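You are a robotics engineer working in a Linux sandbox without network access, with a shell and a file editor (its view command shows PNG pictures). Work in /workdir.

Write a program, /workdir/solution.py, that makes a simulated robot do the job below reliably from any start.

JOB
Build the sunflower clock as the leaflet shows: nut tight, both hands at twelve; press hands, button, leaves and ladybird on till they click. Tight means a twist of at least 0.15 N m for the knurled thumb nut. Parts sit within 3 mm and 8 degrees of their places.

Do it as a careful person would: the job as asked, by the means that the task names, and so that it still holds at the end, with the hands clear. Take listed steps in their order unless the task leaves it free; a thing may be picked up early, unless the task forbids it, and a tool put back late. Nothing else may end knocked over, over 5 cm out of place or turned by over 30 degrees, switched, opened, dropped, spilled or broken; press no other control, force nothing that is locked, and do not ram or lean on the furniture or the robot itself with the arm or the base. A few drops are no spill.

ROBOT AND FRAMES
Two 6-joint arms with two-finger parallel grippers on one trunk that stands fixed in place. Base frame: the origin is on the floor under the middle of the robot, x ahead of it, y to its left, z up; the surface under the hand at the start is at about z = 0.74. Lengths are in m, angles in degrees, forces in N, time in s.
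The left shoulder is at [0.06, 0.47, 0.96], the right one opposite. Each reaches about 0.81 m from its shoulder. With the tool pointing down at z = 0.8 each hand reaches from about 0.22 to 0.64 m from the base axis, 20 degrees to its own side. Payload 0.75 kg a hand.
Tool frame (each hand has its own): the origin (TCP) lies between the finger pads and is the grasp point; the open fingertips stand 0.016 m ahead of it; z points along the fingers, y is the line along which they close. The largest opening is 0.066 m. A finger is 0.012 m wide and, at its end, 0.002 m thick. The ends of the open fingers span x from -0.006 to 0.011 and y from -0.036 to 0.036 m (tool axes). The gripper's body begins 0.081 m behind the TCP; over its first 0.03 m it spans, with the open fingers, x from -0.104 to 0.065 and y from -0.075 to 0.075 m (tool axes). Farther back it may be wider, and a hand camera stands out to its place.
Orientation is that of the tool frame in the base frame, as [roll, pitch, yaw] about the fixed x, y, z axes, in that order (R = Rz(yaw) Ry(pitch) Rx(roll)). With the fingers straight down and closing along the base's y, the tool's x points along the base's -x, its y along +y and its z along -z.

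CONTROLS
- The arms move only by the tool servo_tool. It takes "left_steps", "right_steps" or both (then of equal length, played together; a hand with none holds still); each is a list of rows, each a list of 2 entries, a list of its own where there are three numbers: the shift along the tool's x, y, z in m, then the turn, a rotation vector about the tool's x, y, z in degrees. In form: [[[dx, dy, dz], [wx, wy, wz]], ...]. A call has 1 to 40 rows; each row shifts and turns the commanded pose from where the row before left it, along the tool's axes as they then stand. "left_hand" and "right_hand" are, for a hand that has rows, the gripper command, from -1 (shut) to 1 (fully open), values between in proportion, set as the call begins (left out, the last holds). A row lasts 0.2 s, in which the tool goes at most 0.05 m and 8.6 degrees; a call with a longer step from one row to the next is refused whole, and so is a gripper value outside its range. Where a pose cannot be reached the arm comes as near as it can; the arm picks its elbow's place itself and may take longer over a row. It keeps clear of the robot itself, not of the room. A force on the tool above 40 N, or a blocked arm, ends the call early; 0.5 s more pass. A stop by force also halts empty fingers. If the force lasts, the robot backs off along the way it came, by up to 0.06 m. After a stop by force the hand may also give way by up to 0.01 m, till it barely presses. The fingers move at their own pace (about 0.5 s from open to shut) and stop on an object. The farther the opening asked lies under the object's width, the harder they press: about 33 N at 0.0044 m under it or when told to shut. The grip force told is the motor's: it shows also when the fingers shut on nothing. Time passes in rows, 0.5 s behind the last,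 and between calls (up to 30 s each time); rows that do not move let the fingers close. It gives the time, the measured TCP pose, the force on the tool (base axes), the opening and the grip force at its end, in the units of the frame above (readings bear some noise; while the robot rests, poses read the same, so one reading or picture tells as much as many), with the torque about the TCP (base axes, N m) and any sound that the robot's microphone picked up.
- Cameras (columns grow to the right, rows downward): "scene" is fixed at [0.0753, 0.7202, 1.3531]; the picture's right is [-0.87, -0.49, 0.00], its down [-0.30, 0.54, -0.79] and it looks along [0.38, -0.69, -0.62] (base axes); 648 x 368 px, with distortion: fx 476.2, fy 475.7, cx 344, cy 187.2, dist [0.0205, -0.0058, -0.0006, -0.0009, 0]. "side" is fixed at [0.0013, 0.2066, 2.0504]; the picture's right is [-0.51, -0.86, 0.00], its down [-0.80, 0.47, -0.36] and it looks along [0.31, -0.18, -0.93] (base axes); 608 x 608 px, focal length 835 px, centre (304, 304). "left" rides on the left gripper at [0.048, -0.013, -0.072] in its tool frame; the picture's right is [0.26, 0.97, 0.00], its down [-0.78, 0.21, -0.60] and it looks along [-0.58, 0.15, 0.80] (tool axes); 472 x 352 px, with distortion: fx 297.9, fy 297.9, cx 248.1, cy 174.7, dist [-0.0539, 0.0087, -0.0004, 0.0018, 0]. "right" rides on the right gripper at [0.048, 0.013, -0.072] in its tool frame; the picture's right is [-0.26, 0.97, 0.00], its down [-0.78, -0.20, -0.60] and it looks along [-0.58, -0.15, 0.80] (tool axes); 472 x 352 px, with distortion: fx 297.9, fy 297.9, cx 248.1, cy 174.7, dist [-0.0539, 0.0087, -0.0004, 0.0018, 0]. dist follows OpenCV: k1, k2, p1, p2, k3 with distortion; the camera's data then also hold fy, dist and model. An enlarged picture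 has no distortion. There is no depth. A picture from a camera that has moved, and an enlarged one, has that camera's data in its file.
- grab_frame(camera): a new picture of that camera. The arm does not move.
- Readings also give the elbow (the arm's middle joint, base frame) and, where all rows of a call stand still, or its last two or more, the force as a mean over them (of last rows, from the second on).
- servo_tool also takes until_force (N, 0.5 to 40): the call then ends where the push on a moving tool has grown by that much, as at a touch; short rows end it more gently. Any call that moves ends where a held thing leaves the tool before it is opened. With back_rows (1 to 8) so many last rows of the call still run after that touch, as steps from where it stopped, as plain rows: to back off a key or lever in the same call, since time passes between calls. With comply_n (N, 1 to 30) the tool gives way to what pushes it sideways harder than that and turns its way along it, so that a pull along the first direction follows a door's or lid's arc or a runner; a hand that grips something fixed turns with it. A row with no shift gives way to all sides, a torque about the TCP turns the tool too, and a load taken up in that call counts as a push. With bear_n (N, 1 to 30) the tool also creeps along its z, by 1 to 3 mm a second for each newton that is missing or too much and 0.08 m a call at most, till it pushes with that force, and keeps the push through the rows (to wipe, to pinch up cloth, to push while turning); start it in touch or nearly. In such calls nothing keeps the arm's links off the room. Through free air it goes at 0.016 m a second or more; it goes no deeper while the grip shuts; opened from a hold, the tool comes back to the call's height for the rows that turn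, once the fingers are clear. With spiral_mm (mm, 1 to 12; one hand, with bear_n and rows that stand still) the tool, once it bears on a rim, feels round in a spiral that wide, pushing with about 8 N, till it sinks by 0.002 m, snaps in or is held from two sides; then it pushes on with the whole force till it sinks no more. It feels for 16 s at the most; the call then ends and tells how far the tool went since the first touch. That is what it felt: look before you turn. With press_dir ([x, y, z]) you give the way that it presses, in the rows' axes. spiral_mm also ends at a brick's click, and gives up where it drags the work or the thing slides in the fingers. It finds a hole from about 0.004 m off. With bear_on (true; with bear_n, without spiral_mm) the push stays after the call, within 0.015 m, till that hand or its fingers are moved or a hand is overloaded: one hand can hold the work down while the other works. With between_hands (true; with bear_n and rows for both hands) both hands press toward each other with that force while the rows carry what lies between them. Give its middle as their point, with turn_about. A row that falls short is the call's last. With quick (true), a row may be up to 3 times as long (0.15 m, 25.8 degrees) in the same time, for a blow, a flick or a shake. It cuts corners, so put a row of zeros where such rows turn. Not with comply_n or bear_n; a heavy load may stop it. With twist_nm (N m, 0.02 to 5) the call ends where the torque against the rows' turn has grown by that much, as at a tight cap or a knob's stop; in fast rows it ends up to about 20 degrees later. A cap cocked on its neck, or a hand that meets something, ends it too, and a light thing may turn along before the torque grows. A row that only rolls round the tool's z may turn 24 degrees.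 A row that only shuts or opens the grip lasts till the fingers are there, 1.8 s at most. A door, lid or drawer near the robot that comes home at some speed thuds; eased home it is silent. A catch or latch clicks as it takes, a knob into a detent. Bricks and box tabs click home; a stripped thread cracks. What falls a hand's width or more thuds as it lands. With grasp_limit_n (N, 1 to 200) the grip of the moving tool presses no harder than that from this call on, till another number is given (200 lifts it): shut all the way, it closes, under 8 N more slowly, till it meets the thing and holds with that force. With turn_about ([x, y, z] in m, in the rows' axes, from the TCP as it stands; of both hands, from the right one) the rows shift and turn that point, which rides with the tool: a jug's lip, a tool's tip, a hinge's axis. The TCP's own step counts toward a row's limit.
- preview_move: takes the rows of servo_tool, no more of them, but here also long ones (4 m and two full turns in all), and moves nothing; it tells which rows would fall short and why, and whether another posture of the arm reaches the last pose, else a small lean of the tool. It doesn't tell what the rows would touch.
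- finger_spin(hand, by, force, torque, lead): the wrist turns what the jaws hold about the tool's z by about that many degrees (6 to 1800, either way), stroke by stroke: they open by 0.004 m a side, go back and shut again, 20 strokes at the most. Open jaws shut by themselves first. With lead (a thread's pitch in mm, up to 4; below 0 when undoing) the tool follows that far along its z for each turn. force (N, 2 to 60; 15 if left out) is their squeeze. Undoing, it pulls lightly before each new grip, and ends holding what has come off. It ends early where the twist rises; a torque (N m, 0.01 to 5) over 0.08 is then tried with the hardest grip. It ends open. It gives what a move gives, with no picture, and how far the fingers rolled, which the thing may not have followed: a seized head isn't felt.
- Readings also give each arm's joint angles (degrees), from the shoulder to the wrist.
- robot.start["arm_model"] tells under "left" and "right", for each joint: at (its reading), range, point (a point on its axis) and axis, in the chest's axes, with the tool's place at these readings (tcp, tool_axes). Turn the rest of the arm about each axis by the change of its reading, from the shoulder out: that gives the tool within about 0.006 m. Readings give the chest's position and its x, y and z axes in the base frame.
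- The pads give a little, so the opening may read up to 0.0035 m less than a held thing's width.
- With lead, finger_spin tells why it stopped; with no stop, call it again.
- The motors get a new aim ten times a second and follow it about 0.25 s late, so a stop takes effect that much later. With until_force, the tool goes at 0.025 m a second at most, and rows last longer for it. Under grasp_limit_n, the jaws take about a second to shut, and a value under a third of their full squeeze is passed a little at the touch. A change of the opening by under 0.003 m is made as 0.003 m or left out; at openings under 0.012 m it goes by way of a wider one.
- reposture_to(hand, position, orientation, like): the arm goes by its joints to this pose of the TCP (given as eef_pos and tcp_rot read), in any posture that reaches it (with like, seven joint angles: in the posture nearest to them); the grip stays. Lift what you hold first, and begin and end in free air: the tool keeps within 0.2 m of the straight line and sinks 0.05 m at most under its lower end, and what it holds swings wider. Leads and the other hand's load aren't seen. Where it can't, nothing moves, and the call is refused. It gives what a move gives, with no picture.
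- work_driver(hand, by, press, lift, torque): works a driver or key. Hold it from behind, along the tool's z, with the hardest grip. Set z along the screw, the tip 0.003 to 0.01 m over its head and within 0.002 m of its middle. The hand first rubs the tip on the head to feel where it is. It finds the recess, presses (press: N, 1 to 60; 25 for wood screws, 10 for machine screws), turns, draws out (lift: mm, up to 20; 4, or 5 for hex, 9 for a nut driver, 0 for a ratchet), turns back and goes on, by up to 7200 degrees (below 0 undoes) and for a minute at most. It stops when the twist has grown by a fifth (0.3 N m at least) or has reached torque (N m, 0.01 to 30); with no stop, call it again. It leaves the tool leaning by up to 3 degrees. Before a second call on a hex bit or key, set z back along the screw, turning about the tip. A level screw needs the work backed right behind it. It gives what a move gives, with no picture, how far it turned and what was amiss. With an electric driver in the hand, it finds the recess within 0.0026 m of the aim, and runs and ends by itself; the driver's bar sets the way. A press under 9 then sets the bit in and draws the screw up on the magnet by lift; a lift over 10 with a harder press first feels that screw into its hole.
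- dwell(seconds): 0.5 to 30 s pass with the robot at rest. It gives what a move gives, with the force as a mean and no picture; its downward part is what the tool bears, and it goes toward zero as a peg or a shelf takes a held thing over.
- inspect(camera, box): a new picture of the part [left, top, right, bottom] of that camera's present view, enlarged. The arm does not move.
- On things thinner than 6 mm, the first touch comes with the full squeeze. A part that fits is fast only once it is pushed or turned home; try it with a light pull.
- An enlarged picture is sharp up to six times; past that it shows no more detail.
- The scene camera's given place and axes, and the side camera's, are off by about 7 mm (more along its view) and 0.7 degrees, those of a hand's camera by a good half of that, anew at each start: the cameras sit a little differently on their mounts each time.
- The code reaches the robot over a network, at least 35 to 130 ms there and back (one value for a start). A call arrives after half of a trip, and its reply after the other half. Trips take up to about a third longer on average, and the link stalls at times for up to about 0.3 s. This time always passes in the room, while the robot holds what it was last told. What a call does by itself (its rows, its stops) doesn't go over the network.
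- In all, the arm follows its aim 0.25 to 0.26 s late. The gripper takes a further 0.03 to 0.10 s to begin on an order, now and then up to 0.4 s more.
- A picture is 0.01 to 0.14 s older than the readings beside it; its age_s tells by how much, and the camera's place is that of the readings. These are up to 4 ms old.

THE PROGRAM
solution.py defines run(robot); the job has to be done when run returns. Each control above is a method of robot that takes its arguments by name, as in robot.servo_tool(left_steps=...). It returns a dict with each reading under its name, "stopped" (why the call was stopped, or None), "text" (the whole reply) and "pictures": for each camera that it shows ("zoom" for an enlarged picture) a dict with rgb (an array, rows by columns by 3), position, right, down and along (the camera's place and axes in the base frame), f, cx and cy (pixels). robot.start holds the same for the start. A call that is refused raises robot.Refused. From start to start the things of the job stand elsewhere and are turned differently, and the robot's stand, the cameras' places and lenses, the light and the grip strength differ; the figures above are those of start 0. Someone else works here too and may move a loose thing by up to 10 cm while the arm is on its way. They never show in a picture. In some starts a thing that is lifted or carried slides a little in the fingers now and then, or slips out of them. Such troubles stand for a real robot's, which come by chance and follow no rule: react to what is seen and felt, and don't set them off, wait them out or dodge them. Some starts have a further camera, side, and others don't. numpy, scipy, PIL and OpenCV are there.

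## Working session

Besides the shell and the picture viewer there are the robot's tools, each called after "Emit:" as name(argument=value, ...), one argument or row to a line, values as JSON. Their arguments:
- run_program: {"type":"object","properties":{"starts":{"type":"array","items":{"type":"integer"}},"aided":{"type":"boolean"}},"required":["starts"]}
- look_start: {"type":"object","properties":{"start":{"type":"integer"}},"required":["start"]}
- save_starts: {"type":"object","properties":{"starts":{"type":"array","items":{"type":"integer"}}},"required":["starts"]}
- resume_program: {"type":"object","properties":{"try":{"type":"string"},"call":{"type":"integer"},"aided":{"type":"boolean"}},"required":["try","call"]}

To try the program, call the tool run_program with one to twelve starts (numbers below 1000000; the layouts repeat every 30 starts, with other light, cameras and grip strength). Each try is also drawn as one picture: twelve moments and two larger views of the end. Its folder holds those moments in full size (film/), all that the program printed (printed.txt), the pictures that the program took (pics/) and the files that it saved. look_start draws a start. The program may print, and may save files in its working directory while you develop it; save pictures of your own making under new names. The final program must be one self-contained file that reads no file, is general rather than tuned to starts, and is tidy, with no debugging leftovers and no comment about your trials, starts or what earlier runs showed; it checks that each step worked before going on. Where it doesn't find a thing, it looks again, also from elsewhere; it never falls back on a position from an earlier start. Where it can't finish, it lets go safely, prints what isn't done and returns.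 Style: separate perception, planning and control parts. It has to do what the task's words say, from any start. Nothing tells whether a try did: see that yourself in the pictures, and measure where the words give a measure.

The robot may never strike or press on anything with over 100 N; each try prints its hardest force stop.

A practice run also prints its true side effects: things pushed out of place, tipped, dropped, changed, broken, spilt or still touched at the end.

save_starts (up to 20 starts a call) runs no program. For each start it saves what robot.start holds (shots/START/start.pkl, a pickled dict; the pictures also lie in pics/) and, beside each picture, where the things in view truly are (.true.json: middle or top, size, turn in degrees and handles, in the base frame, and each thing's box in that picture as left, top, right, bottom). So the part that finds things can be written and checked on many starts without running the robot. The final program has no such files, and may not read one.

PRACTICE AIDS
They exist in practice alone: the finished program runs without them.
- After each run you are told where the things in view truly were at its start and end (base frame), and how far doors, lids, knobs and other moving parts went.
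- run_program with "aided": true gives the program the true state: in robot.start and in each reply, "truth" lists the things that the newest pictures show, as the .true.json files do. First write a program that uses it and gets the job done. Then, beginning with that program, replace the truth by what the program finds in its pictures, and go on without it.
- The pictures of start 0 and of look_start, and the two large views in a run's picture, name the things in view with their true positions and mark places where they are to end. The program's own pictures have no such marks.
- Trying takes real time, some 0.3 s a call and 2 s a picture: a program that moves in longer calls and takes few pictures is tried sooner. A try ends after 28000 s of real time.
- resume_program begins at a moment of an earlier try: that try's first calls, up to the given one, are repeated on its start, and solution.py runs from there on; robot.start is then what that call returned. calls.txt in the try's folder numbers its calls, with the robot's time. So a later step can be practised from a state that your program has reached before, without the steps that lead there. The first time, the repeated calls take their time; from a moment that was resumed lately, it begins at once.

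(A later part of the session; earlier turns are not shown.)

Emit:
run_program(
  starts=[2019,3001,3003,3006,3008,3009,3013,3014,3015,3016,3017,3018],
  aided=true,
)

```text
start 2019: the program ran to its end; ended at 1745 s after 1466 calls; force stops 0; side effects: none; picture: runs/048_start2019/film.png
truly, at the start (base frame, m): clock stalk middle [0.359, 0.074, 0.787], turned -101.0 degrees; large petal ring middle [0.457, 0.265, 0.745], turned 57.0 degrees; numbered petal ring middle [0.409, -0.279, 0.745], turned -165.0 degrees; seed disc middle [0.436, -0.122, 0.746], turned -81.0 degrees; knurled thumb nut middle [0.427, -0.055, 0.745], turned -77.0 degrees; short hour hand middle [0.257, -0.043, 0.745], turned 167.0 degrees; long minute hand middle [0.254, -0.148, 0.745], turned -171.0 degrees; centre button middle [0.313, -0.042, 0.747], turned -95.0 degrees; leaf pair middle [0.262, 0.272, 0.746], turned 88.0 degrees; foam ladybird middle [0.527, 0.02, 0.749], turned -23.0 degrees; spire middle [0.282, 0.435, 0.758], turned -90.0 degrees; onion dome middle [0.332, 0.505, 0.77], turned -90.0 degrees; pavilion roof middle [0.482, 0.495, 0.763], turned -86.0 degrees; leaflet middle [0.754, 0.094, 0.873], turned -84.0 degrees
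truly, at the end (base frame, m): clock stalk middle [0.303, 0.046, 0.787], turned -170.0 degrees; large petal ring middle [0.312, -0.011, 0.767], turned -170.0 degrees; numbered petal ring middle [0.312, -0.011, 0.778], turned -170.0 degrees; seed disc middle [0.313, -0.011, 0.79], turned 113.0 degrees; knurled thumb nut middle [0.313, -0.01, 0.801], turned 70.0 degrees; short hour hand middle [0.316, -0.026, 0.814], turned -171.0 degrees; long minute hand middle [0.318, -0.037, 0.824], turned -170.0 degrees; centre button middle [0.313, -0.01, 0.836], turned -68.0 degrees; leaf pair middle [0.293, 0.1, 0.768], turned 9.0 degrees; foam ladybird middle [0.287, 0.131, 0.771], turned -106.0 degrees; flower urn middle [0.287, 0.585, 0.776], turned -90.0 degrees; onion dome middle [0.332, 0.505, 0.77], turned -90.0 degrees; spire middle [0.282, 0.435, 0.758], turned -90.0 degrees; lotus petal middle [0.458, -0.599, 0.788], turned -90.0 degrees; lotus petal middle [0.458, -0.675, 0.788], turned -90.0 degrees; pavilion roof middle [0.482, 0.495, 0.763], turned -86.0 degrees
Setback: the hour hand does not lie where it was put.
The clock is built.
calls 1466 real 2101 cpu 237

start 3001: the program ran to its end; ended at 1666 s after 1400 calls; force stops 0; side effects: none; picture: runs/048_start3001/film.png
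truly, at the start (base frame, m): clock stalk middle [0.364, 0.036, 0.787], turned -89.0 degrees; large petal ring middle [0.531, 0.193, 0.745], turned 11.0 degrees; numbered petal ring middle [0.523, -0.136, 0.745], turned -86.0 degrees; seed disc middle [0.317, 0.285, 0.746], turned 89.0 degrees; knurled thumb nut middle [0.305, -0.044, 0.745], turned -68.0 degrees; short hour hand middle [0.413, -0.206, 0.745], turned -12.0 degrees; long minute hand middle [0.264, -0.144, 0.745], turned 138.0 degrees; centre button middle [0.246, 0.167, 0.747], turned 95.0 degrees; leaf pair middle [0.339, 0.171, 0.746], turned -87.0 degrees; foam ladybird middle [0.468, 0.317, 0.749], turned -104.0 degrees; spire middle [0.282, 0.435, 0.758], turned -90.0 degrees; lotus petal middle [0.458, -0.599, 0.788], turned -90.0 degrees; onion dome middle [0.332, 0.505, 0.77], turned -90.0 degrees; leaflet middle [0.741, 0.003, 0.873], turned -89.0 degrees
truly, at the end (base frame, m): clock stalk middle [0.304, 0.063, 0.787], turned -169.0 degrees; large petal ring middle [0.315, 0.006, 0.767], turned -170.0 degrees; numbered petal ring middle [0.315, 0.007, 0.778], turned -170.0 degrees; seed disc middle [0.315, 0.006, 0.79], turned 113.0 degrees; knurled thumb nut middle [0.314, 0.007, 0.801], turned 113.0 degrees; short hour hand middle [0.318, -0.009, 0.814], turned -169.0 degrees; long minute hand middle [0.32, -0.02, 0.824], turned -169.0 degrees; centre button middle [0.314, 0.007, 0.836], turned 115.0 degrees; leaf pair middle [0.294, 0.117, 0.768], turned -170.0 degrees; foam ladybird middle [0.288, 0.148, 0.771], turned 52.0 degrees; flower urn middle [0.287, 0.585, 0.776], turned -90.0 degrees; onion dome middle [0.332, 0.505, 0.77], turned -90.0 degrees; spire middle [0.282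, 0.435, 0.758], turned -90.0 degrees; lotus petal middle [0.458, -0.599, 0.788], turned -90.0 degrees; lotus petal middle [0.458, -0.675, 0.788], turned -90.0 degrees; pavilion roof middle [0.482, 0.495, 0.763], turned -86.0 degrees
Setback: the stalk has slipped out.
Setback: the minute hand is not where it was.
The clock is built.
calls 1400 real 1943 cpu 191

start 3003: the program ran to its end; ended at 1739 s after 1444 calls; force stops 0; side effects: none; picture: runs/048_start3003/film.png
truly, at the start (base frame, m): clock stalk middle [0.373, 0.063, 0.787], turned -95.0 degrees; large petal ring middle [0.411, 0.26, 0.745], turned 81.0 degrees; numbered petal ring middle [0.491, -0.115, 0.745], turned 167.0 degrees; seed disc middle [0.554, 0.093, 0.746], turned 77.0 degrees; knurled thumb nut middle [0.347, -0.049, 0.745], turned -138.0 degrees; short hour hand middle [0.303, -0.127, 0.745], turned -10.0 degrees; long minute hand middle [0.291, -0.206, 0.745], turned 133.0 degrees; centre button middle [0.285, -0.028, 0.747], turned 41.0 degrees; leaf pair middle [0.238, 0.227, 0.746], turned -108.0 degrees; foam ladybird middle [0.302, 0.392, 0.749], turned 83.0 degrees; spire middle [0.282, 0.435, 0.758], turned -90.0 degrees; leaflet middle [0.754, 0.036, 0.873], turned -93.0 degrees; onion dome middle [0.332, 0.505, 0.77], turned -90.0 degrees
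truly, at the end (base frame, m): clock stalk middle [0.304, 0.049, 0.787], turned -167.0 degrees; large petal ring middle [0.316, -0.007, 0.767], turned -167.0 degrees; numbered petal ring middle [0.316, -0.007, 0.778], turned -168.0 degrees; seed disc middle [0.316, -0.007, 0.79], turned 87.0 degrees; knurled thumb nut middle [0.317, -0.007, 0.801], turned -100.0 degrees; short hour hand middle [0.321, -0.022, 0.814], turned -165.0 degrees; long minute hand middle [0.323, -0.033, 0.824], turned -167.0 degrees; centre button middle [0.317, -0.007, 0.836], turned -157.0 degrees; leaf pair middle [0.292, 0.103, 0.768], turned -168.0 degrees; foam ladybird middle [0.285, 0.134, 0.771], turned 128.0 degrees; flower urn middle [0.287, 0.585, 0.776], turned -90.0 degrees; onion dome middle [0.332, 0.505, 0.77], turned -90.0 degrees; spire middle [0.282, 0.435, 0.758], turned -90.0 degrees; lotus petal middle [0.458, -0.599, 0.788], turned -90.0 degrees; lotus petal middle [0.458, -0.675, 0.788], turned -90.0 degrees; pavilion roof middle [0.482, 0.495, 0.763], turned -86.0 degrees
Setback: the fingers have missed the hour hand.
The clock is built.
calls 1444 real 2051 cpu 186

start 3006: the program ran to its end; ended at 2154 s after 1758 calls; force stops 0; side effects: none; picture: runs/048_start3006/film.png
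truly, at the start (base frame, m): clock stalk middle [0.453, -0.003, 0.787], turned -92.0 degrees; large petal ring middle [0.566, 0.187, 0.745], turned -105.0 degrees; numbered petal ring middle [0.598, -0.228, 0.745], turned -21.0 degrees; seed disc middle [0.361, 0.128, 0.746], turned -91.0 degrees; knurled thumb nut middle [0.515, -0.085, 0.745], turned 20.0 degrees; short hour hand middle [0.332, -0.127, 0.745], turned -151.0 degrees; long minute hand middle [0.342, -0.286, 0.745], turned -66.0 degrees; centre button middle [0.605, -0.101, 0.747], turned -120.0 degrees; leaf pair middle [0.368, 0.281, 0.746], turned -138.0 degrees; foam ladybird middle [0.287, 0.022, 0.749], turned 53.0 degrees; spire middle [0.332, 0.385, 0.758], turned -90.0 degrees
truly, at the end (base frame, m): clock stalk middle [0.337, 0.045, 0.787], turned -171.0 degrees; large petal ring middle [0.346, -0.012, 0.767], turned -173.0 degrees; numbered petal ring middle [0.346, -0.012, 0.778], turned -173.0 degrees; seed disc middle [0.346, -0.013, 0.79], turned 155.0 degrees; knurled thumb nut middle [0.346, -0.012, 0.801], turned 19.0 degrees; short hour hand middle [0.349, -0.028, 0.814], turned -171.0 degrees; long minute hand middle [0.35, -0.039, 0.824], turned -172.0 degrees; centre button middle [0.346, -0.012, 0.836], turned -112.0 degrees; leaf pair middle [0.329, 0.099, 0.768], turned 9.0 degrees; foam ladybird middle [0.324, 0.13, 0.771], turned -142.0 degrees; flower urn middle [0.337, 0.535, 0.776], turned -90.0 degrees; onion dome middle [0.382, 0.455, 0.77], turned -90.0 degrees; spire middle [0.332, 0.385, 0.758], turned -90.0 degrees; lotus petal middle [0.508, -0.649, 0.788], turned -90.0 degrees; pavilion roof middle [0.532, 0.445, 0.763], turned -86.0 degrees; pavilion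 floor middle [0.477, 0.67, 0.754], turned -90.0 degrees
Setback: the numbered petal ring has slipped out.
Setback: the thumb nut has slid.
The clock is built.
calls 1758 real 2297 cpu 293

start 3008: the program ran to its end; ended at 1733 s after 1440 calls; force stops 0; side effects: none; picture: runs/048_start3008/film.png
truly, at the start (base frame, m): clock stalk middle [0.333, 0.072, 0.787], turned 96.0 degrees; large petal ring middle [0.53, 0.242, 0.745], turned -72.0 degrees; numbered petal ring middle [0.531, -0.153, 0.745], turned -174.0 degrees; seed disc middle [0.517, 0.086, 0.746], turned 32.0 degrees; knurled thumb nut middle [0.303, -0.045, 0.745], turned 1.0 degrees; short hour hand middle [0.352, -0.06, 0.745], turned -163.0 degrees; long minute hand middle [0.373, -0.17, 0.745], turned 132.0 degrees; centre button middle [0.614, 0.006, 0.747], turned 47.0 degrees; leaf pair middle [0.298, 0.291, 0.746], turned -29.0 degrees; foam ladybird middle [0.509, -0.027, 0.749], turned -62.0 degrees; spire middle [0.282, 0.435, 0.758], turned -90.0 degrees; onion dome middle [0.332, 0.505, 0.77], turned -90.0 degrees
truly, at the end (base frame, m): clock stalk middle [0.303, 0.05, 0.787], turned -171.0 degrees; large petal ring middle [0.311, -0.007, 0.767], turned -171.0 degrees; numbered petal ring middle [0.311, -0.007, 0.778], turned -171.0 degrees; seed disc middle [0.312, -0.007, 0.79], turned -50.0 degrees; knurled thumb nut middle [0.312, -0.006, 0.801], turned -151.0 degrees; short hour hand middle [0.314, -0.022, 0.814], turned -170.0 degrees; long minute hand middle [0.316, -0.034, 0.824], turned -171.0 degrees; centre button middle [0.312, -0.006, 0.836], turned 160.0 degrees; leaf pair middle [0.295, 0.104, 0.768], turned 7.0 degrees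; foam ladybird middle [0.29, 0.136, 0.771], turned -66.0 degrees; flower urn middle [0.287, 0.585, 0.776], turned -90.0 degrees; onion dome middle [0.332, 0.505, 0.77], turned -90.0 degrees; spire middle [0.282, 0.435, 0.758], turned -90.0 degrees; lotus petal middle [0.458, -0.599, 0.788], turned -90.0 degrees; lotus petal middle [0.458, -0.675, 0.788], turned -90.0 degrees; pavilion roof middle [0.482, 0.495, 0.763], turned -86.0 degrees
Setback: the large petal ring is lost from sight.
The clock is built.
calls 1440 real 2071 cpu 218

start 3009: the program ran to its end; ended at 1593 s after 1278 calls; force stops 0; side effects: none; picture: runs/048_start3009/film.png
truly, at the start (base frame, m): clock stalk middle [0.359, 0.074, 0.787], turned -101.0 degrees; large petal ring middle [0.457, 0.265, 0.745], turned 57.0 degrees; numbered petal ring middle [0.409, -0.279, 0.745], turned -165.0 degrees; seed disc middle [0.436, -0.122, 0.746], turned -81.0 degrees; knurled thumb nut middle [0.427, -0.055, 0.745], turned -77.0 degrees; short hour hand middle [0.257, -0.043, 0.745], turned 167.0 degrees; long minute hand middle [0.254, -0.148, 0.745], turned -171.0 degrees; centre button middle [0.313, -0.042, 0.747], turned -95.0 degrees; leaf pair middle [0.262, 0.272, 0.746], turned 88.0 degrees; foam ladybird middle [0.527, 0.02, 0.749], turned -23.0 degrees; spire middle [0.282, 0.435, 0.758], turned -90.0 degrees
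truly, at the end (base frame, m): clock stalk middle [0.293, 0.06, 0.787], turned -167.0 degrees; large petal ring middle [0.306, 0.005, 0.767], turned -167.0 degrees; numbered petal ring middle [0.306, 0.005, 0.778], turned -167.0 degrees; seed disc middle [0.306, 0.005, 0.79], turned 142.0 degrees; knurled thumb nut middle [0.306, 0.005, 0.801], turned -56.0 degrees; short hour hand middle [0.309, -0.011, 0.814], turned -168.0 degrees; long minute hand middle [0.311, -0.022, 0.824], turned -169.0 degrees; centre button middle [0.306, 0.005, 0.836], turned 130.0 degrees; leaf pair middle [0.28, 0.114, 0.768], turned -168.0 degrees; foam ladybird middle [0.273, 0.145, 0.771], turned 21.0 degrees; flower urn middle [0.287, 0.585, 0.776], turned -90.0 degrees; onion dome middle [0.332, 0.505, 0.77], turned -90.0 degrees; spire middle [0.282, 0.435, 0.758], turned -90.0 degrees; lotus petal middle [0.458, -0.599, 0.788], turned -90.0 degrees; lotus petal middle [0.458, -0.675, 0.788], turned -90.0 degrees; pavilion roof middle [0.482, 0.495, 0.763], turned -86.0 degrees
The clock is built.
calls 1278 real 1981 cpu 203

start 3013: the program ran to its end; ended at 1588 s after 1275 calls; force stops 0; side effects: none; picture: runs/048_start3013/film.png
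truly, at the start (base frame, m): clock stalk middle [0.409, 0.166, 0.787], turned -92.0 degrees; large petal ring middle [0.551, 0.333, 0.745], turned 157.0 degrees; numbered petal ring middle [0.584, -0.099, 0.745], turned 6.0 degrees; seed disc middle [0.601, 0.089, 0.746], turned 34.0 degrees; knurled thumb nut middle [0.344, 0.068, 0.745], turned 7.0 degrees; short hour hand middle [0.366, -0.019, 0.745], turned 98.0 degrees; long minute hand middle [0.402, -0.108, 0.745], turned 103.0 degrees; centre button middle [0.388, -0.064, 0.747], turned -13.0 degrees; leaf pair middle [0.398, 0.339, 0.746], turned -100.0 degrees; foam ladybird middle [0.377, 0.465, 0.749], turned -176.0 degrees; spire middle [0.332, 0.535, 0.758], turned -90.0 degrees; leaflet middle [0.787, 0.097, 0.873], turned -91.0 degrees; pavilion roof middle [0.532, 0.595, 0.763], turned -86.0 degrees
truly, at the end (base frame, m): clock stalk middle [0.334, 0.067, 0.787], turned -170.0 degrees; large petal ring middle [0.344, 0.011, 0.767], turned -170.0 degrees; numbered petal ring middle [0.344, 0.011, 0.778], turned -170.0 degrees; seed disc middle [0.344, 0.011, 0.79], turned -174.0 degrees; knurled thumb nut middle [0.345, 0.011, 0.801], turned -65.0 degrees; short hour hand middle [0.348, -0.005, 0.814], turned -169.0 degrees; long minute hand middle [0.349, -0.016, 0.824], turned -170.0 degrees; centre button middle [0.345, 0.011, 0.836], turned -1.0 degrees; leaf pair middle [0.324, 0.121, 0.768], turned -170.0 degrees; foam ladybird middle [0.319, 0.152, 0.771], turned -167.0 degrees; spire middle [0.332, 0.535, 0.758], turned -90.0 degrees; lotus petal middle [0.508, -0.499, 0.788], turned -90.0 degrees; lotus petal middle [0.508, -0.575, 0.788], turned -90.0 degrees; lotus petal middle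 [0.508, -0.651, 0.788], turned -90.0 degrees; petal rack middle [0.547, -0.575, 0.753], turned -90.0 degrees; pavilion roof middle [0.532, 0.595, 0.763], turned -86.0 degrees
The clock is built.
calls 1275 real 2133 cpu 229

start 3014: the program ran to its end; ended at 1757 s after 1453 calls; force stops 0; side effects: none; picture: runs/048_start3014/film.png
truly, at the start (base frame, m): clock stalk middle [0.374, 0.099, 0.787], turned 86.0 degrees; large petal ring middle [0.528, 0.341, 0.745], turned -96.0 degrees; numbered petal ring middle [0.507, -0.178, 0.745], turned 5.0 degrees; seed disc middle [0.372, 0.215, 0.746], turned -155.0 degrees; knurled thumb nut middle [0.466, -0.052, 0.745], turned -74.0 degrees; short hour hand middle [0.328, -0.038, 0.745], turned 104.0 degrees; long minute hand middle [0.314, -0.155, 0.745], turned 18.0 degrees; centre button middle [0.234, -0.013, 0.747], turned 159.0 degrees; leaf pair middle [0.256, 0.249, 0.746], turned -112.0 degrees; foam ladybird middle [0.494, 0.014, 0.749], turned 157.0 degrees; spire middle [0.282, 0.485, 0.758], turned -90.0 degrees; onion dome middle [0.332, 0.555, 0.77], turned -90.0 degrees; leaflet middle [0.725, -0.001, 0.873], turned -95.0 degrees
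truly, at the end (base frame, m): clock stalk middle [0.319, 0.067, 0.787], turned -168.0 degrees; large petal ring middle [0.331, 0.011, 0.767], turned -169.0 degrees; numbered petal ring middle [0.331, 0.011, 0.778], turned -170.0 degrees; seed disc middle [0.332, 0.011, 0.79], turned 69.0 degrees; knurled thumb nut middle [0.331, 0.011, 0.801], turned 145.0 degrees; short hour hand middle [0.334, -0.004, 0.814], turned -169.0 degrees; long minute hand middle [0.337, -0.016, 0.824], turned -169.0 degrees; centre button middle [0.331, 0.011, 0.836], turned -42.0 degrees; leaf pair middle [0.308, 0.121, 0.768], turned -169.0 degrees; foam ladybird middle [0.301, 0.152, 0.771], turned 89.0 degrees; onion dome middle [0.332, 0.555, 0.77], turned -90.0 degrees; spire middle [0.282, 0.485, 0.758], turned -90.0 degrees; lotus petal middle [0.458, -0.549, 0.788], turned -90.0 degrees; flower urn middle [0.287, 0.635, 0.776], turned -90.0 degrees; lotus petal middle [0.458, -0.625, 0.788], turned -90.0 degrees; pavilion roof middle [0.482, 0.545, 0.763], turned -86.0 degrees
Setback: the numbered petal ring has slid.
The clock is built.
calls 1453 real 2119 cpu 218

start 3015: the program ran to its end; ended at 1744 s after 1352 calls; force stops 0; side effects: none; picture: runs/048_start3015/film.png
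truly, at the start (base frame, m): clock stalk middle [0.425, 0.064, 0.787], turned -88.0 degrees; large petal ring middle [0.497, 0.303, 0.745], turned 85.0 degrees; numbered petal ring middle [0.534, -0.123, 0.745], turned 42.0 degrees; seed disc middle [0.351, 0.159, 0.746], turned -82.0 degrees; knurled thumb nut middle [0.299, -0.037, 0.745], turned -74.0 degrees; short hour hand middle [0.376, -0.129, 0.745], turned -81.0 degrees; long minute hand middle [0.351, -0.186, 0.745], turned 76.0 degrees; centre button middle [0.289, -0.12, 0.747], turned -148.0 degrees; leaf pair middle [0.254, 0.289, 0.746], turned 89.0 degrees; foam ladybird middle [0.34, 0.341, 0.749], turned -138.0 degrees; spire middle [0.282, 0.485, 0.758], turned -90.0 degrees
truly, at the end (base frame, m): clock stalk middle [0.3, 0.051, 0.787], turned -170.0 degrees; large petal ring middle [0.31, -0.005, 0.767], turned -171.0 degrees; numbered petal ring middle [0.31, -0.005, 0.778], turned -171.0 degrees; seed disc middle [0.311, -0.006, 0.79], turned 16.0 degrees; knurled thumb nut middle [0.31, -0.005, 0.801], turned 142.0 degrees; short hour hand middle [0.313, -0.021, 0.814], turned -170.0 degrees; long minute hand middle [0.314, -0.032, 0.824], turned -171.0 degrees; centre button middle [0.31, -0.005, 0.836], turned -93.0 degrees; leaf pair middle [0.29, 0.105, 0.768], turned -169.0 degrees; foam ladybird middle [0.284, 0.137, 0.771], turned -7.0 degrees; onion dome middle [0.332, 0.555, 0.77], turned -90.0 degrees; spire middle [0.282, 0.485, 0.758], turned -90.0 degrees; lotus petal middle [0.458, -0.549, 0.788], turned -90.0 degrees; flower urn middle [0.287, 0.635, 0.776], turned -90.0 degrees; lotus petal middle [0.458, -0.625, 0.788], turned -90.0 degrees; pavilion roof middle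 [0.482, 0.545, 0.763], turned -86.0 degrees
Setback: the hour hand has slid.
The clock is built.
calls 1352 real 2095 cpu 209

start 3016: the program ran to its end; ended at 1539 s after 1142 calls; force stops 0; side effects: none; picture: runs/048_start3016/film.png
truly, at the start (base frame, m): clock stalk middle [0.402, 0.109, 0.787], turned -83.0 degrees; large petal ring middle [0.525, 0.366, 0.745], turned 63.0 degrees; numbered petal ring middle [0.509, -0.074, 0.745], turned 74.0 degrees; seed disc middle [0.37, 0.295, 0.746], turned -91.0 degrees; knurled thumb nut middle [0.319, 0.003, 0.745], turned 36.0 degrees; short hour hand middle [0.248, -0.011, 0.745], turned 100.0 degrees; long minute hand middle [0.267, -0.104, 0.745], turned -42.0 degrees; centre button middle [0.374, -0.062, 0.747], turned 163.0 degrees; leaf pair middle [0.258, 0.324, 0.746], turned -97.0 degrees; foam ladybird middle [0.357, 0.234, 0.749], turned 120.0 degrees; pavilion roof middle [0.482, 0.595, 0.763], turned -86.0 degrees; spire middle [0.282, 0.535, 0.758], turned -90.0 degrees; onion dome middle [0.332, 0.605, 0.77], turned -90.0 degrees; leaflet middle [0.767, 0.103, 0.873], turned -94.0 degrees
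truly, at the end (base frame, m): clock stalk middle [0.3, 0.064, 0.787], turned -174.0 degrees; large petal ring middle [0.306, 0.007, 0.767], turned -174.0 degrees; numbered petal ring middle [0.306, 0.006, 0.778], turned -174.0 degrees; seed disc middle [0.306, 0.006, 0.79], turned 112.0 degrees; knurled thumb nut middle [0.306, 0.007, 0.801], turned 65.0 degrees; short hour hand middle [0.308, -0.009, 0.814], turned -173.0 degrees; long minute hand middle [0.309, -0.021, 0.824], turned -173.0 degrees; centre button middle [0.306, 0.007, 0.836], turned 17.0 degrees; leaf pair middle [0.294, 0.118, 0.768], turned -174.0 degrees; foam ladybird middle [0.291, 0.15, 0.771], turned -96.0 degrees; lotus petal middle [0.458, -0.499, 0.788], turned -90.0 degrees; spire middle [0.282, 0.535, 0.758], turned -90.0 degrees; lotus petal middle [0.458, -0.575, 0.788], turned -90.0 degrees; onion dome middle [0.332, 0.605, 0.77], turned -90.0 degrees; lotus petal middle [0.458, -0.651, 0.788], turned -90.0 degrees; flower urn middle [0.287, 0.685, 0.776], turned -90.0 degrees
The clock is built.
calls 1142 real 1869 cpu 177

start 3017: the program ran to its end; ended at 1574 s after 1335 calls; force stops 0; side effects: none; picture: runs/048_start3017/film.png
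truly, at the start (base frame, m): clock stalk middle [0.346, 0.136, 0.787], turned -81.0 degrees; large petal ring middle [0.523, 0.381, 0.745], turned -91.0 degrees; numbered petal ring middle [0.493, -0.043, 0.745], turned 22.0 degrees; seed disc middle [0.386, 0.299, 0.746], turned -53.0 degrees; knurled thumb nut middle [0.318, 0.042, 0.745], turned -66.0 degrees; short hour hand middle [0.289, -0.03, 0.745], turned 60.0 degrees; long minute hand middle [0.303, -0.144, 0.745], turned 119.0 degrees; centre button middle [0.44, 0.235, 0.747], turned -84.0 degrees; leaf pair middle [0.353, 0.445, 0.746], turned -165.0 degrees; foam ladybird middle [0.284, 0.275, 0.749], turned -70.0 degrees; spire middle [0.282, 0.535, 0.758], turned -90.0 degrees; pavilion roof middle [0.482, 0.595, 0.763], turned -86.0 degrees; onion dome middle [0.332, 0.605, 0.77], turned -90.0 degrees; leaflet middle [0.742, 0.106, 0.873], turned -97.0 degrees; flower urn middle [0.287, 0.685, 0.776], turned -90.0 degrees
truly, at the end (base frame, m): clock stalk middle [0.303, 0.049, 0.787], turned -171.0 degrees; large petal ring middle [0.312, -0.008, 0.767], turned -172.0 degrees; numbered petal ring middle [0.312, -0.008, 0.778], turned -172.0 degrees; seed disc middle [0.311, -0.008, 0.79], turned 13.0 degrees; knurled thumb nut middle [0.311, -0.008, 0.801], turned -129.0 degrees; short hour hand middle [0.314, -0.024, 0.814], turned -170.0 degrees; long minute hand middle [0.316, -0.035, 0.824], turned -171.0 degrees; centre button middle [0.311, -0.008, 0.836], turned 96.0 degrees; leaf pair middle [0.294, 0.103, 0.768], turned -172.0 degrees; foam ladybird middle [0.289, 0.134, 0.771], turned 30.0 degrees; lotus petal middle [0.458, -0.499, 0.788], turned -90.0 degrees; spire middle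 [0.282, 0.535, 0.758], turned -90.0 degrees; lotus petal middle [0.458, -0.575, 0.788], turned -90.0 degrees; onion dome middle [0.332, 0.605, 0.77], turned -90.0 degrees; lotus petal middle [0.458, -0.651, 0.788], turned -90.0 degrees; flower urn middle [0.287, 0.685, 0.776], turned -90.0 degrees
Setback: the hour hand is lost from sight.
The clock is built.
calls 1335 real 1962 cpu 161

start 3018: the program ran to its end; ended at 1850 s after 1367 calls; force stops 0; side effects: none; picture: runs/048_start3018/film.png
truly, at the start (base frame, m): clock stalk middle [0.336, 0.056, 0.787], turned 107.0 degrees; large petal ring middle [0.525, 0.243, 0.745], turned -105.0 degrees; numbered petal ring middle [0.493, -0.145, 0.745], turned -10.0 degrees; seed disc middle [0.5, 0.042, 0.746], turned -89.0 degrees; knurled thumb nut middle [0.373, -0.07, 0.745], turned 105.0 degrees; short hour hand middle [0.253, -0.118, 0.745], turned -62.0 degrees; long minute hand middle [0.461, -0.292, 0.745], turned 120.0 degrees; centre button middle [0.618, 0.056, 0.747], turned -133.0 degrees; leaf pair middle [0.284, 0.302, 0.746], turned -117.0 degrees; foam ladybird middle [0.379, 0.26, 0.749], turned -158.0 degrees; spire middle [0.282, 0.435, 0.758], turned -90.0 degrees; onion dome middle [0.332, 0.505, 0.77], turned -90.0 degrees; pavilion roof middle [0.482, 0.495, 0.763], turned -86.0 degrees; leaflet middle [0.763, 0.079, 0.873], turned -85.0 degrees
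truly, at the end (base frame, m): clock stalk middle [0.282, 0.049, 0.787], turned -175.0 degrees; large petal ring middle [0.287, -0.009, 0.767], turned -175.0 degrees; numbered petal ring middle [0.287, -0.009, 0.778], turned -175.0 degrees; seed disc middle [0.287, -0.009, 0.79], turned -117.0 degrees; knurled thumb nut middle [0.287, -0.009, 0.801], turned 101.0 degrees; short hour hand middle [0.289, -0.024, 0.814], turned -174.0 degrees; long minute hand middle [0.29, -0.036, 0.824], turned -174.0 degrees; centre button middle [0.287, -0.009, 0.836], turned -81.0 degrees; leaf pair middle [0.277, 0.103, 0.768], turned 4.0 degrees; foam ladybird middle [0.274, 0.135, 0.771], turned -48.0 degrees; flower urn middle [0.287, 0.585, 0.776], turned -90.0 degrees; onion dome middle [0.332, 0.505, 0.77], turned -90.0 degrees; spire middle [0.282, 0.435, 0.758], turned -90.0 degrees; lotus petal middle [0.458, -0.599, 0.788], turned -90.0 degrees; lotus petal middle [0.458, -0.675, 0.788], turned -90.0 degrees; pavilion roof middle [0.482, 0.495, 0.763], turned -86.0 degrees
Setback: a move has ended early.
The clock is built.
calls 1367 real 2244 cpu 246
```

```bash
cd /workdir; for s in 2019 3001 3003 3006; do echo "=========== $s"; grep -n -B14 -A4 '!! setback' runs/048_start$s/log.txt | cut -c1-190; done
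```

```text
=========== 2019
52-[249]   . servo_ l 2  t 226.30 F [1.1, -2.0, -2.9]  M [-0.13, -0.04, 0.01] gap 16.00  
53-[251]   ~ sight_held_hour 0.62 tries 1
54-[251]    hold [-0.3  0.3 -0.7  0.1  1.4 -0.2] gap 16.0
55-[252]   . repost l 0 {'hand': 'left', 'position': [0.2649182863637309, -0.028843350166134818, 0.8007587062014059], 'orientation': [-176.9248715442268, 3.225294516803987, 77.28030605685301
56-[253]   . servo_ l 14  t 231.80 F [0.1, -1.0, 1.8]  M [0.07, 0.1, 0.0] gap 16.00  
57-[255]   ~ sight_held_hour 0.71 tries 1
58-[255]    hold [-0.4  0.7 -1.5  0.9  1.  -0.4] gap 16.0
59-[255] >> set_down hour hand left tilt 0 cost 2.3
60-[256]   . servo_ l 2  t 234.00 F [-2.9, 2.8, 6.3]  M [0.12, 0.09, 0.0] gap 15.60  
61-[257]   . servo_ l 1  t 234.80 F [-1.1, 1.2, -0.9]  M [-0.11, -0.1, 0.0] gap 15.60  
62-[258]   . servo_ l 2 {'left_hand': 0.09} t 236.00 F [-2.0, 1.3, -0.8] [-1.28, 1.07, -0.88] M [-0.06, -0.09, 0.0] gap 35.70  
63-[259]   . servo_ l 2  t 237.00 F [0.1, 1.1, -3.2]  M [-0.09, -0.1, 0.02] gap 35.70  
64-[261]   ? FAILED sight_hour 0.50 tries 3
65-[263]   ? FAILED sight_hour 0.48 tries 3
66:[263] !! setback relay the hour hand does not lie where it was put
67-[264]    truth stalk [415.25  63.07 740.  ] -101.00 tilt 0 mine [416.01  61.55 740.  ] -101.91
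68-[264] >> let_go left
69-[265]   . servo_ l 2 {'left_hand': 0.38} t 241.00 F [-0.7, -0.4, -2.9] [-0.31, -0.2, -2.98] M [-0.07, -0.12, -0.01] gap 45.60  
70-[266]   . servo_ l 1  t 241.80 F [-1.2, 2.2, -1.4]  M [-0.09, -0.15, 0.0] gap 45.60  
=========== 3001
82-[258]   . servo_ l 2  t 250.60 F [-0.2, -1.9, -2.8]  M [-0.16, -0.07, 0.0] gap 30.30  
83-[260]   ? FAILED sight_held_stalk 0.34 tries 3
84-[262]   ~ sight_held_stalk 0.50 tries 3
85-[262]    hold [  5.3  -3.3 -10.4   5.9   0.3  -1.4] gap 0.0
86-[263]   . repost l 0 {'hand': 'left', 'position': [0.35979162433697065, 0.03644181357065668, 0.8031553290993843], 'orientation': [-178.51750807265637, -1.3913228481325137, -174.9641530982
87-[264]   . servo_ l 17  t 258.00 F [3.4, -4.8, -1.8]  M [-0.15, -0.02, 0.05] gap 0.00  
88-[265]   . servo_ r 2 {'right_hand': 1.0} t 259.30 F [0.0, 0.7, 1.0] [0.35, -0.16, 0.23] M [-0.05, 0.04, -0.03] gap 66.00  
89-[266]   . repost r 0 {'hand': 'right', 'position': [0.2947225751224006, -0.49687980226984285, 1.061410396425242], 'orientation': [178.12395162187627, -8.011121150285156, -178.008981707249
90-[267]   . servo_ r 24  t 265.60 F [0.7, 0.5, 1.5]  M [-0.02, 0.08, 0.09] gap 66.00  
91-[274]   . repost r 0 {'hand': 'right', 'position': [0.3268668684545394, -0.15757763378481976, 0.793557110870725], 'orientation': [-179.1078597185099, 21.714853630333373, -85.0820257613507
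92-[275]   . servo_ r 24  t 275.50 F [1.2, -0.1, -2.0]  M [0.07, -0.14, 0.01] gap 66.00  
93-[276]   . repost l 0 {'hand': 'left', 'position': [0.31122079323027707, 0.06148931552622616, 0.8897663738521041], 'orientation': [-177.88139952363645, -5.497023212712188, 108.105228119437
94-[277]   . servo_ l 4  t 277.80 F [0.7, 0.0, 1.3]  M [0.09, 0.06, 0.0] gap 0.00  
95-[277]    hold [  5.3  -3.3 -10.4   5.9   0.3  -1.4] gap 0.0
96:[277] !! setback place_stalk the stalk has slipped out
97-[278]    truth stalk [419.27  37.   740.  ] -88.00 tilt 0 mine [320.06   0.04 760.91] -166.82
98-[278] >> let_go left
99-[279]   . servo_ l 2 {'left_hand': -0.7} t 278.90 F [0.2, -0.6, 1.0] [0.31, -1.0, 1.77] M [0.12, 0.03, -0.05] gap 10.00  
100-[280]   . servo_ l 1  t 279.70 F [1.1, -1.0, -1.2]  M [-0.1, -0.05, -0.01] gap 10.00  
--
690-[1031]   ~ watch_hour+stalk 0.81 0.82 0.89 0.75 tries 4
691-[1031]    on post [-0.  -0.2 69.3] yaw 0.1 tilt 0.5
692-[1032]    truth stalk [318.91   0.95 740.  ] -168.00 tilt 0 mine [319.61   0.6  739.99] -167.35
693-[1032]    truth hour hand [-0.4   0.46 69.  ] 1.0 tilt 0 age 0 mine [-0.   -0.22 69.25] 0.1 0.5
694-[1032] >> step minute hand
695-[1032] >> place_stalk minute hand
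696-[1032] >> take minute hand right tilt 0 cost 3.5
697-[1033]   . repost l 0 {'hand': 'left', 'position': [0.21927660441676258, 0.18636970427872815, 0.8696521812054653], 'orientation': [-177.48770635311396, 18.687875689016984, 124.6224149247
698-[1034]   . servo_ l 19  t 1239.00 F [0.6, -0.9, -2.6]  M [-0.03, -0.12, 0.02] gap 66.00  
699-[1035]   . repost r 0 {'hand': 'right', 'position': [0.32146887116942835, 0.00020222032120248423, 0.87460007599705], 'orientation': [-178.54028581402795, 3.6364304213214718, 102.77338228
700-[1036]   . servo_ r 27  t 1245.80 F [-0.1, 1.0, 1.3]  M [-0.11, 0.03, 0.02] gap 25.80  
701-[1037]   . servo_ r 2 {'right_hand': 0.09} t 1247.00 F [-0.6, -0.1, 0.9] [-0.31, -0.11, 1.72] M [-0.06, 0.03, -0.04] gap 35.90  
702-[1039]   ? FAILED sight_minute 0.00 tries 3
703-[1041]   ? FAILED sight_minute 0.09 tries 3
704:[1041] !! setback take the minute hand is not where it was
705-[1042]    truth stalk [318.91   0.95 740.  ] -168.00 tilt 0 mine [319.61   0.6  739.99] -167.35
706-[1042] >> let_go left
707-[1043]   . servo_ l 2 {'left_hand': 1.0} t 1250.50 F [0.3, -0.9, -0.7] [0.84, -0.01, -0.99] M [0.03, -0.07, 0.04] gap 66.00  
708-[1044]   . servo_ l 1  t 1251.30 F [0.4, -0.2, 1.3]  M [-0.06, 0.05, 0.02] gap 66.00  
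=========== 3003
683-[906]   . servo_ r 1  t 1097.20 F [1.8, 5.1, 25.1]  M [-0.36, -0.41, 0.07] gap 36.10  
684-[907]   . servo_ r 3  t 1098.40 F [-1.6, 0.2, 24.1]  M [-0.23, -0.39, -0.07] gap 35.90  
685-[908]   . servo_ r 1  t 1099.20 F [-0.7, 0.0, 24.2]  M [-0.22, -0.4, -0.07] gap 35.90  
686-[909]   . servo_ r 1  t 1100.00 F [-1.0, 0.0, 23.3] [-1.13, -0.1, 24.29] M [-0.2, -0.39, -0.08] gap 35.90  
687-[910]   . servo_ r 1  t 1100.80 F [-1.3, -0.8, 24.2]  M [-0.21, -0.41, -0.07] gap 35.90  
688-[911]   . servo_ r 1  t 1101.60 F [-2.0, -1.4, 23.8] [-1.1, 0.02, 24.23] M [-0.2, -0.39, -0.04] gap 35.90  
689-[912]   . servo_ r 1  t 1102.40 F [-1.2, -1.0, 23.6] [-0.78, -0.15, 24.21] M [-0.25, -0.39, -0.06] gap 35.90  
690-[913]   . servo_ r 1  t 1103.20 F [-1.0, -0.5, 25.0] [-1.02, -0.52, 24.35] M [-0.21, -0.38, -0.1] gap 35.90  
691-[914]   . servo_ r 1  t 1104.00 F [-1.5, -1.1, 24.6] [-0.8, -0.65, 23.87] M [-0.21, -0.39, -0.04] gap 35.90  
692-[915]   . servo_ r 1  t 1104.80 F [-0.5, -0.4, 24.7] [-0.81, -0.43, 24.25] M [-0.23, -0.42, -0.07] gap 35.90  
693-[916]   . servo_ r 1  t 1105.50 F [-0.8, -0.6, 25.1] [-1.17, -0.49, 24.46] M [-0.23, -0.41, -0.06] gap 35.90  
694-[916]    settled [2.5 3.2 4.7] 1.1
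695-[918]   ~ sight_hour 0.88 tries 1
696-[919]   . servo_ r 2 {'right_hand': -1.0, 'grasp_limit_n': 200} t 1108.00 F [3.4, -1.3, 21.8] [2.75, 0.12, 21.34] M [-0.12, -0.05, 0.01] gap 0.00  
697:[919] !! setback take the fingers have missed the hour hand
698-[920]    truth stalk [323.83  -2.35 740.  ] -165.00 tilt 0 mine [323.1    1.18 740.  ] -164.96
699-[920] >> let_go left
700-[921]   . servo_ l 2 {'left_hand': 0.49} t 1109.30 F [1.2, -0.4, -0.6] [0.58, 0.02, -0.33] M [0.03, -0.08, 0.01] gap 48.90  
701-[922]   . servo_ l 1  t 1110.10 F [2.3, 0.2, -0.2]  M [-0.02, -0.1, 0.0] gap 48.90  
=========== 3006
241-[445]   . servo_ r 1  t 482.10 F [-3.1, -8.2, 0.3]  M [0.08, 0.03, 0.03] gap 0.00  
242-[446]   . servo_ r 1  t 482.90 F [-2.0, -4.9, -1.1]  M [0.1, -0.08, 0.0] gap 0.00  
243-[446]    settled [1.1 0.9 5.7] 0.7
244-[450]   ? FAILED watch_numbered+stalk 0.12 0.89 0.07 0.69 tries 7
245-[450]   ? FAILED watch_numbered+stalk 0.14 0.86 tries 7
246-[450]   ? FAILED watch_numbered+stalk 0.10 0.69 tries 7
247-[452]   ~ sight_stalk 0.89 tries 1
248-[454]   ~ sight_stalk 0.81 tries 1
249-[458]   ? FAILED watch_numbered+stalk 0.12 0.95 0.10 0.70 tries 13
250-[458]   ? FAILED watch_numbered+stalk 0.15 0.97 tries 13
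251-[458]   ? FAILED watch_numbered+stalk 0.13 0.72 tries 13
252-[460]   ~ sight_stalk 0.89 tries 1
253-[462]   ~ sight_stalk 0.81 tries 1
254-[462]    at [-2.1 -4.3 20.1 -1.1  0.6 -0.2] h 53.1 corr [ 0.1 -0.1  2.5 -0.3 -0.   0. ] [-0.1 -0.  -0.3  0.4 -0.2 -0.1]
255:[462] !! setback aim the numbered petal ring has slipped out
256-[462]    gate 43 end
257-[463]    truth stalk [350.89   0.17 740.  ] -167.00 tilt 0 mine [350.19   3.1  740.  ] -166.59
258-[463]    truth numbered petal ring [-8.24  9.26 28.  ] -14.0 tilt 8 age 0 mine [-71.28  -1.61  24.09] -162.9 176.7
259-[463] >> let_go left
--
533-[920]   . servo_ r 2 {'right_hand': 0.33} t 1072.30 F [0.2, -0.7, 1.0] [-0.86, -0.71, 0.93] M [-0.01, 0.08, -0.03] gap 42.80  
534-[922]   ~ sight_thumb 0.69 tries 1
535-[923]   . servo_ r 6  t 1075.30 F [-5.2, -4.8, 0.9]  M [-0.11, 0.08, 0.01] gap 42.80  
536-[923]    settled [-1.3 -0.5 -2.1] 0.4
537-[925]   ~ sight_thumb 0.66 tries 2
538-[926]   . servo_ r 3  t 1077.70 F [-5.2, -5.1, 2.0]  M [0.02, 0.01, -0.02] gap 42.80  
539-[926]    settled [ 0.5  0.7 -0.7] 0.6
540-[928]   ~ sight_thumb 0.65 tries 1
541-[929]   . servo_ r 2 {'right_hand': -1.0, 'grasp_limit_n': 200} t 1080.20 F [-4.0, -3.9, 2.3] [-4.69, -3.8, 2.18] M [0.06, 0.04, 0.05] gap 25.30  
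542-[931]   ~ sight_thumb 0.54 tries 2
543-[932]   . servo_ r 2  t 1082.40 F [0.4, 0.3, -2.3]  M [0.08, -0.06, -0.05] gap 26.20  
544-[934]   ? FAILED sight_held_thumb 0.09 tries 3
545-[936]   ? FAILED sight_held_thumb 0.12 tries 3
546-[936]    hold [ 0. -0. -0.  0.  0.  0.] gap 0.0
547:[936] !! setback relay the thumb nut has slid
548-[937]    truth stalk [350.93  -4.25 740.  ] -169.00 tilt 0 mine [350.06  -3.9  740.  ] -168.96
549-[937]    truth thumb nut [-142.51  110.98    0.  ] -171.0 tilt 0 age 0 mine [ 6.57 -0.08 18.47] -31.7 166.0
550-[937] >> let_go left
551-[938]   . servo_ l 2 {'left_hand': 1.0} t 1086.00 F [-2.1, 0.0, 0.5] [2.78, 0.53, 0.45] M [-0.01, 0.07, 0.02] gap 63.80 STOP stopped in row 1 (right hand): the held thing left the tool; 
```

```bash
cd /workdir; for s in 3008 3014 3015 3017 3018; do echo "=========== $s"; grep -n -B14 -A4 '!! setback' runs/048_start$s/log.txt | cut -c1-190; done
```

```text
=========== 3008
122-[301]   . servo_ l 3  t 315.30 F [0.8, 1.1, 3.9]  M [-0.1, 0.16, -0.07] gap 28.40  
123-[302]   . servo_ l 1  t 316.10 F [1.1, -2.1, 0.4]  M [-0.05, 0.15, -0.03] gap 28.40  
124-[303]   . servo_ l 2 {'left_hand': 0.45} t 317.30 F [2.2, -2.1, -0.8] [1.44, -2.42, -0.72] M [0.09, 0.09, 0.03] gap 48.20  
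125-[304]   . servo_ l 2  t 318.30 F [0.1, 0.1, -2.3]  M [-0.07, -0.09, -0.02] gap 48.20  
126-[306]   ~ sight_stalk 0.90 tries 1
127-[306] >> take large petal ring left tilt 0 cost 0.0
128-[307]   . repost l 0 {'hand': 'left', 'position': [0.304906428683166, 0.06351400251994535, 0.8267698406955631], 'orientation': [-179.95945298863768, 3.0459757834531613, 106.0009689745769
129-[308]   . servo_ l 28  t 327.00 F [0.2, -0.1, 1.6]  M [0.04, 0.11, -0.01] gap 48.20  
130-[309]   . servo_ l 2 {'left_hand': 0.94} t 328.30 F [1.4, -1.2, 2.0] [0.6, -0.15, 1.8] M [0.05, 0.16, -0.02] gap 64.40  
131-[311]   ~ sight_large 0.95 tries 1
132-[314]   . servo_ l 6  t 332.80 F [-0.3, 0.0, 1.8]  M [0.05, 0.12, 0.0] gap 64.40  
133-[314]    settled [-0.6 -0.3 -0.8] 0.2
134-[316]   ? FAILED sight_large 0.04 tries 3
135-[318]   ? FAILED sight_large 0.05 tries 3
136:[318] !! setback take the large petal ring is lost from sight
137-[319]    truth stalk [319.89   2.17 740.  ] -167.00 tilt 0 mine [319.1    2.51 740.  ] -166.87
138-[319] >> let_go left
139-[320]   . servo_ l 2 {'left_hand': 1.0} t 336.60 F [0.5, -0.1, 0.9] [-0.11, 0.11, 1.86] M [0.06, 0.13, -0.01] gap 64.40  
140-[321]   . servo_ l 1  t 337.40 F [1.1, -1.1, -2.2]  M [-0.06, -0.12, 0.01] gap 64.40  
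=========== 3014
177-[404]   . servo_ r 1  t 409.10 F [6.4, 4.4, -2.7]  M [-0.05, 0.12, -0.03] gap 60.90  
178-[405]   . servo_ r 1  t 409.90 F [0.5, -0.3, -2.4]  M [0.13, -0.08, -0.03] gap 60.90  
179-[406]   . servo_ r 1  t 410.70 F [0.2, 0.2, -2.2]  M [0.1, -0.08, -0.03] gap 60.90  
180-[407]   . servo_ r 1  t 411.40 F [0.3, 0.8, -2.2]  M [0.08, -0.08, -0.03] gap 60.90  
181-[408]   . servo_ r 1  t 412.20 F [4.0, 4.1, 0.1]  M [-0.13, 0.07, 0.01] gap 60.90  
182-[409]   . servo_ r 1  t 413.00 F [-1.6, -1.1, -1.1]  M [0.14, -0.08, -0.03] gap 60.90  
183-[409]    settled [-0.5 -0.8 -1.2] 0.4
184-[411]   ~ sight_numbered 0.90 tries 1
185-[412]   . servo_ r 2 {'right_hand': -1.0, 'grasp_limit_n': 14} t 415.90 F [-0.4, -0.4, -0.2] [-0.61, -0.55, -0.14] M [0.05, -0.07, -0.02] gap 48.60  
186-[414]   ~ sight_numbered 0.73 tries 1
187-[415]   . servo_ r 1  t 417.90 F [-0.1, 0.1, -3.1]  M [0.09, -0.1, -0.03] gap 49.00  
188-[417]   ? FAILED sight_held_numbered 0.17 tries 3
189-[419]   ? FAILED sight_held_numbered 0.28 tries 3
190-[419]    hold [-0. -0.  0.  0.  0.  0.] gap 48.6
191:[419] !! setback step the numbered petal ring has slid
192-[420]    truth stalk [335.89   8.17 740.  ] -167.00 tilt 0 mine [336.15   6.65 739.99] -167.49
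193-[420]    truth numbered petal ring [-124.62  220.86   -1.  ] 173.0 tilt 11 age 0 mine [-55.49  -0.18  15.65] -106.6 179.7
194-[420] >> let_go left
195-[421]   . servo_ l 2 {'left_hand': 1.0} t 421.60 F [-0.1, 0.9, -1.2] [-0.5, -0.03, -0.68] M [-0.04, -0.16, 0.0] gap 66.00  
=========== 3015
552-[743]   ~ sight_hour 0.87 tries 1
553-[746]   . servo_ r 5  t 979.10 F [0.5, 0.4, 2.3]  M [-0.05, 0.07, -0.04] gap 36.10  
554-[747]   . servo_ r 1  t 979.90 F [2.8, 2.3, -0.8]  M [-0.06, 0.05, 0.05] gap 36.10  
555-[747]    settled [-0.1  0.4 -4.4] 0.6
556-[749]   ~ sight_hour 0.91 tries 1
557-[750]   . servo_ r 3  t 982.30 F [0.0, 0.1, 1.6]  M [-0.09, 0.05, 0.04] gap 36.10  
558-[750]    settled [ 0.  -0.1 -0.7] 0.1
559-[752]   ~ sight_hour 0.92 tries 1
560-[753]   . servo_ r 2 {'right_hand': -1.0, 'grasp_limit_n': 200} t 984.80 F [-0.9, -0.8, 1.7] [-0.32, -0.89, 1.87] M [-0.05, 0.07, -0.01] gap 15.40  
561-[755]   ? FAILED sight_hour 0.24 tries 3
562-[756]   . servo_ r 2  t 987.10 F [1.0, 2.1, -2.1]  M [0.09, -0.09, 0.02] gap 15.30  
563-[758]   ? FAILED sight_held_hour 0.39 tries 15
564-[760]   ? FAILED sight_held_hour 0.44 tries 15
565-[760]    hold [-0.  0.  0.  0.  0.  0.] gap 15.3
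566:[760] !! setback step the hour hand has slid
567-[761]    truth stalk [318.91   0.95 740.  ] -168.00 tilt 0 mine [319.12   7.62 740.  ] -166.48
568-[761]    truth hour hand [-15.03 138.58  33.  ] 110.0 tilt 1 age 0 mine [ 3.4   0.23 16.3 ] 103.5 179.9
569-[761] >> let_go left
570-[762]   . servo_ l 2 {'left_hand': 0.5} t 991.10 F [1.6, -0.9, 0.1] [1.54, 0.11, 0.04] M [-0.03, 0.0, 0.01] gap 49.60  
=========== 3017
59-[213]   . servo_ l 2  t 196.40 F [-0.6, -0.2, -2.3]  M [-0.1, -0.02, 0.0] gap 43.80  
60-[215]   ~ sight_thumb 0.76 tries 1
61-[215] >> relay hour hand
62-[215] >> take hour hand right tilt 0 cost 1.5
63-[216]   . repost l 0 {'hand': 'left', 'position': [0.32702215656657235, 0.20349552124284304, 0.8220379784319833], 'orientation': [176.59480202676218, 1.1500826306334087, 10.17341568967529
64-[217]   . servo_ l 30  t 206.40 F [2.0, -0.5, -2.6]  M [0.0, -0.08, -0.02] gap 43.80  
65-[218]   . repost r 0 {'hand': 'right', 'position': [0.30041255587854077, -0.5077275398891604, 1.0596746697151207], 'orientation': [-176.46276415821265, -8.625437449098273, -176.9040949294
66-[219]   . servo_ r 38  t 215.40 F [-0.1, -0.1, 1.4]  M [-0.1, 0.07, 0.04] gap 66.00  
67-[220]   . servo_ r 2 {'right_hand': 0.09} t 216.50 F [-0.7, 0.0, 2.8] [0.09, 0.67, 1.66] M [-0.11, 0.03, 0.03] gap 35.90  
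68-[222]   ~ sight_hour 0.92 tries 1
69-[225]   . servo_ r 6  t 220.60 F [0.0, -0.6, 0.9]  M [-0.05, 0.06, -0.04] gap 35.90  
70-[225]    settled [ 1.  -1.5 -0.4] 0.1
71-[227]   ? FAILED sight_hour 0.05 tries 3
72-[229]   ? FAILED sight_hour 0.04 tries 3
73:[229] !! setback take the hour hand is lost from sight
74-[230]    truth stalk [402.59 144.96 740.  ] -81.00 tilt 0 mine [399.92 148.03 740.  ] -80.87
75-[230] >> let_go left
76-[231]   . servo_ l 2 {'left_hand': 0.63} t 224.20 F [0.5, -0.2, -0.3] [0.45, -0.1, -1.21] M [-0.01, -0.12, -0.02] gap 53.90  
77-[232]   . servo_ l 1  t 225.00 F [0.6, -0.5, -0.1]  M [0.04, 0.0, -0.03] gap 53.90  
=========== 3018
38-[187]   . servo_ l 6  t 197.00 F [1.4, -0.3, 2.0]  M [0.09, 0.12, 0.01] gap 47.50  
39-[187]    settled [1.2 1.1 0.4] 0.4
40-[189]   ~ sight_stalk 0.91 tries 1
41-[190]   . servo_ l 3  t 199.70 F [1.6, -1.3, 2.3]  M [0.14, 0.05, 0.01] gap 47.50  
42-[191]   . servo_ l 1  t 200.50 F [-0.9, 2.9, -1.3]  M [-0.16, -0.07, 0.0] gap 47.50  
43-[191]    settled [ 0.3  0.8 -0.2] 0.2
44-[193]   ~ sight_stalk 0.86 tries 1
45-[194]   . servo_ l 2 {'left_hand': -1.0, 'grasp_limit_n': 200} t 203.20 F [-1.6, -0.2, -0.4] [-0.46, 1.18, -0.07] M [-0.02, -0.07, -0.03] gap 28.40  
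46-[196]   ~ sight_stalk 0.55 tries 2
47-[197]   . servo_ l 2  t 205.80 F [0.4, 0.5, -3.4]  M [-0.08, -0.16, -0.01] gap 28.40  
48-[199]   ~ sight_held_stalk 0.70 tries 1
49-[199]    hold [ 0.2  1.2 -0.3  0.4 -0.8 -0.1] gap 28.4
50-[200]   . repost l 0 {'hand': 'left', 'position': [0.3528483214191474, 0.05438010424378292, 0.8006016359083299], 'orientation': [179.6973205920208, -3.1463655273478595, 14.628753944262346
51-[201]   . servo_ l 18  t 210.30 F [-0.2, -0.6, 0.2]  M [0.12, 0.03, -0.04] gap 0.00 STOP stopped in row 5 (left hand): the held thing left the tool; the commanded pose is now the measured
52:[201] !! setback place_stalk a move has ended early
53-[202]    truth stalk [283.07  29.78 740.  ] 115.00 tilt 0 mine [276.76  23.43 800.08] 126.10
54-[202] >> let_go left
55-[203]   . servo_ l 2 {'left_hand': -0.7} t 211.80 F [0.3, -1.2, 0.3] [0.29, -0.53, 0.4] M [0.14, -0.02, -0.06] gap 10.00  
56-[204]   . servo_ l 1  t 212.70 F [-0.1, 0.5, -2.8]  M [-0.14, -0.07, 0.0] gap 10.00  
```

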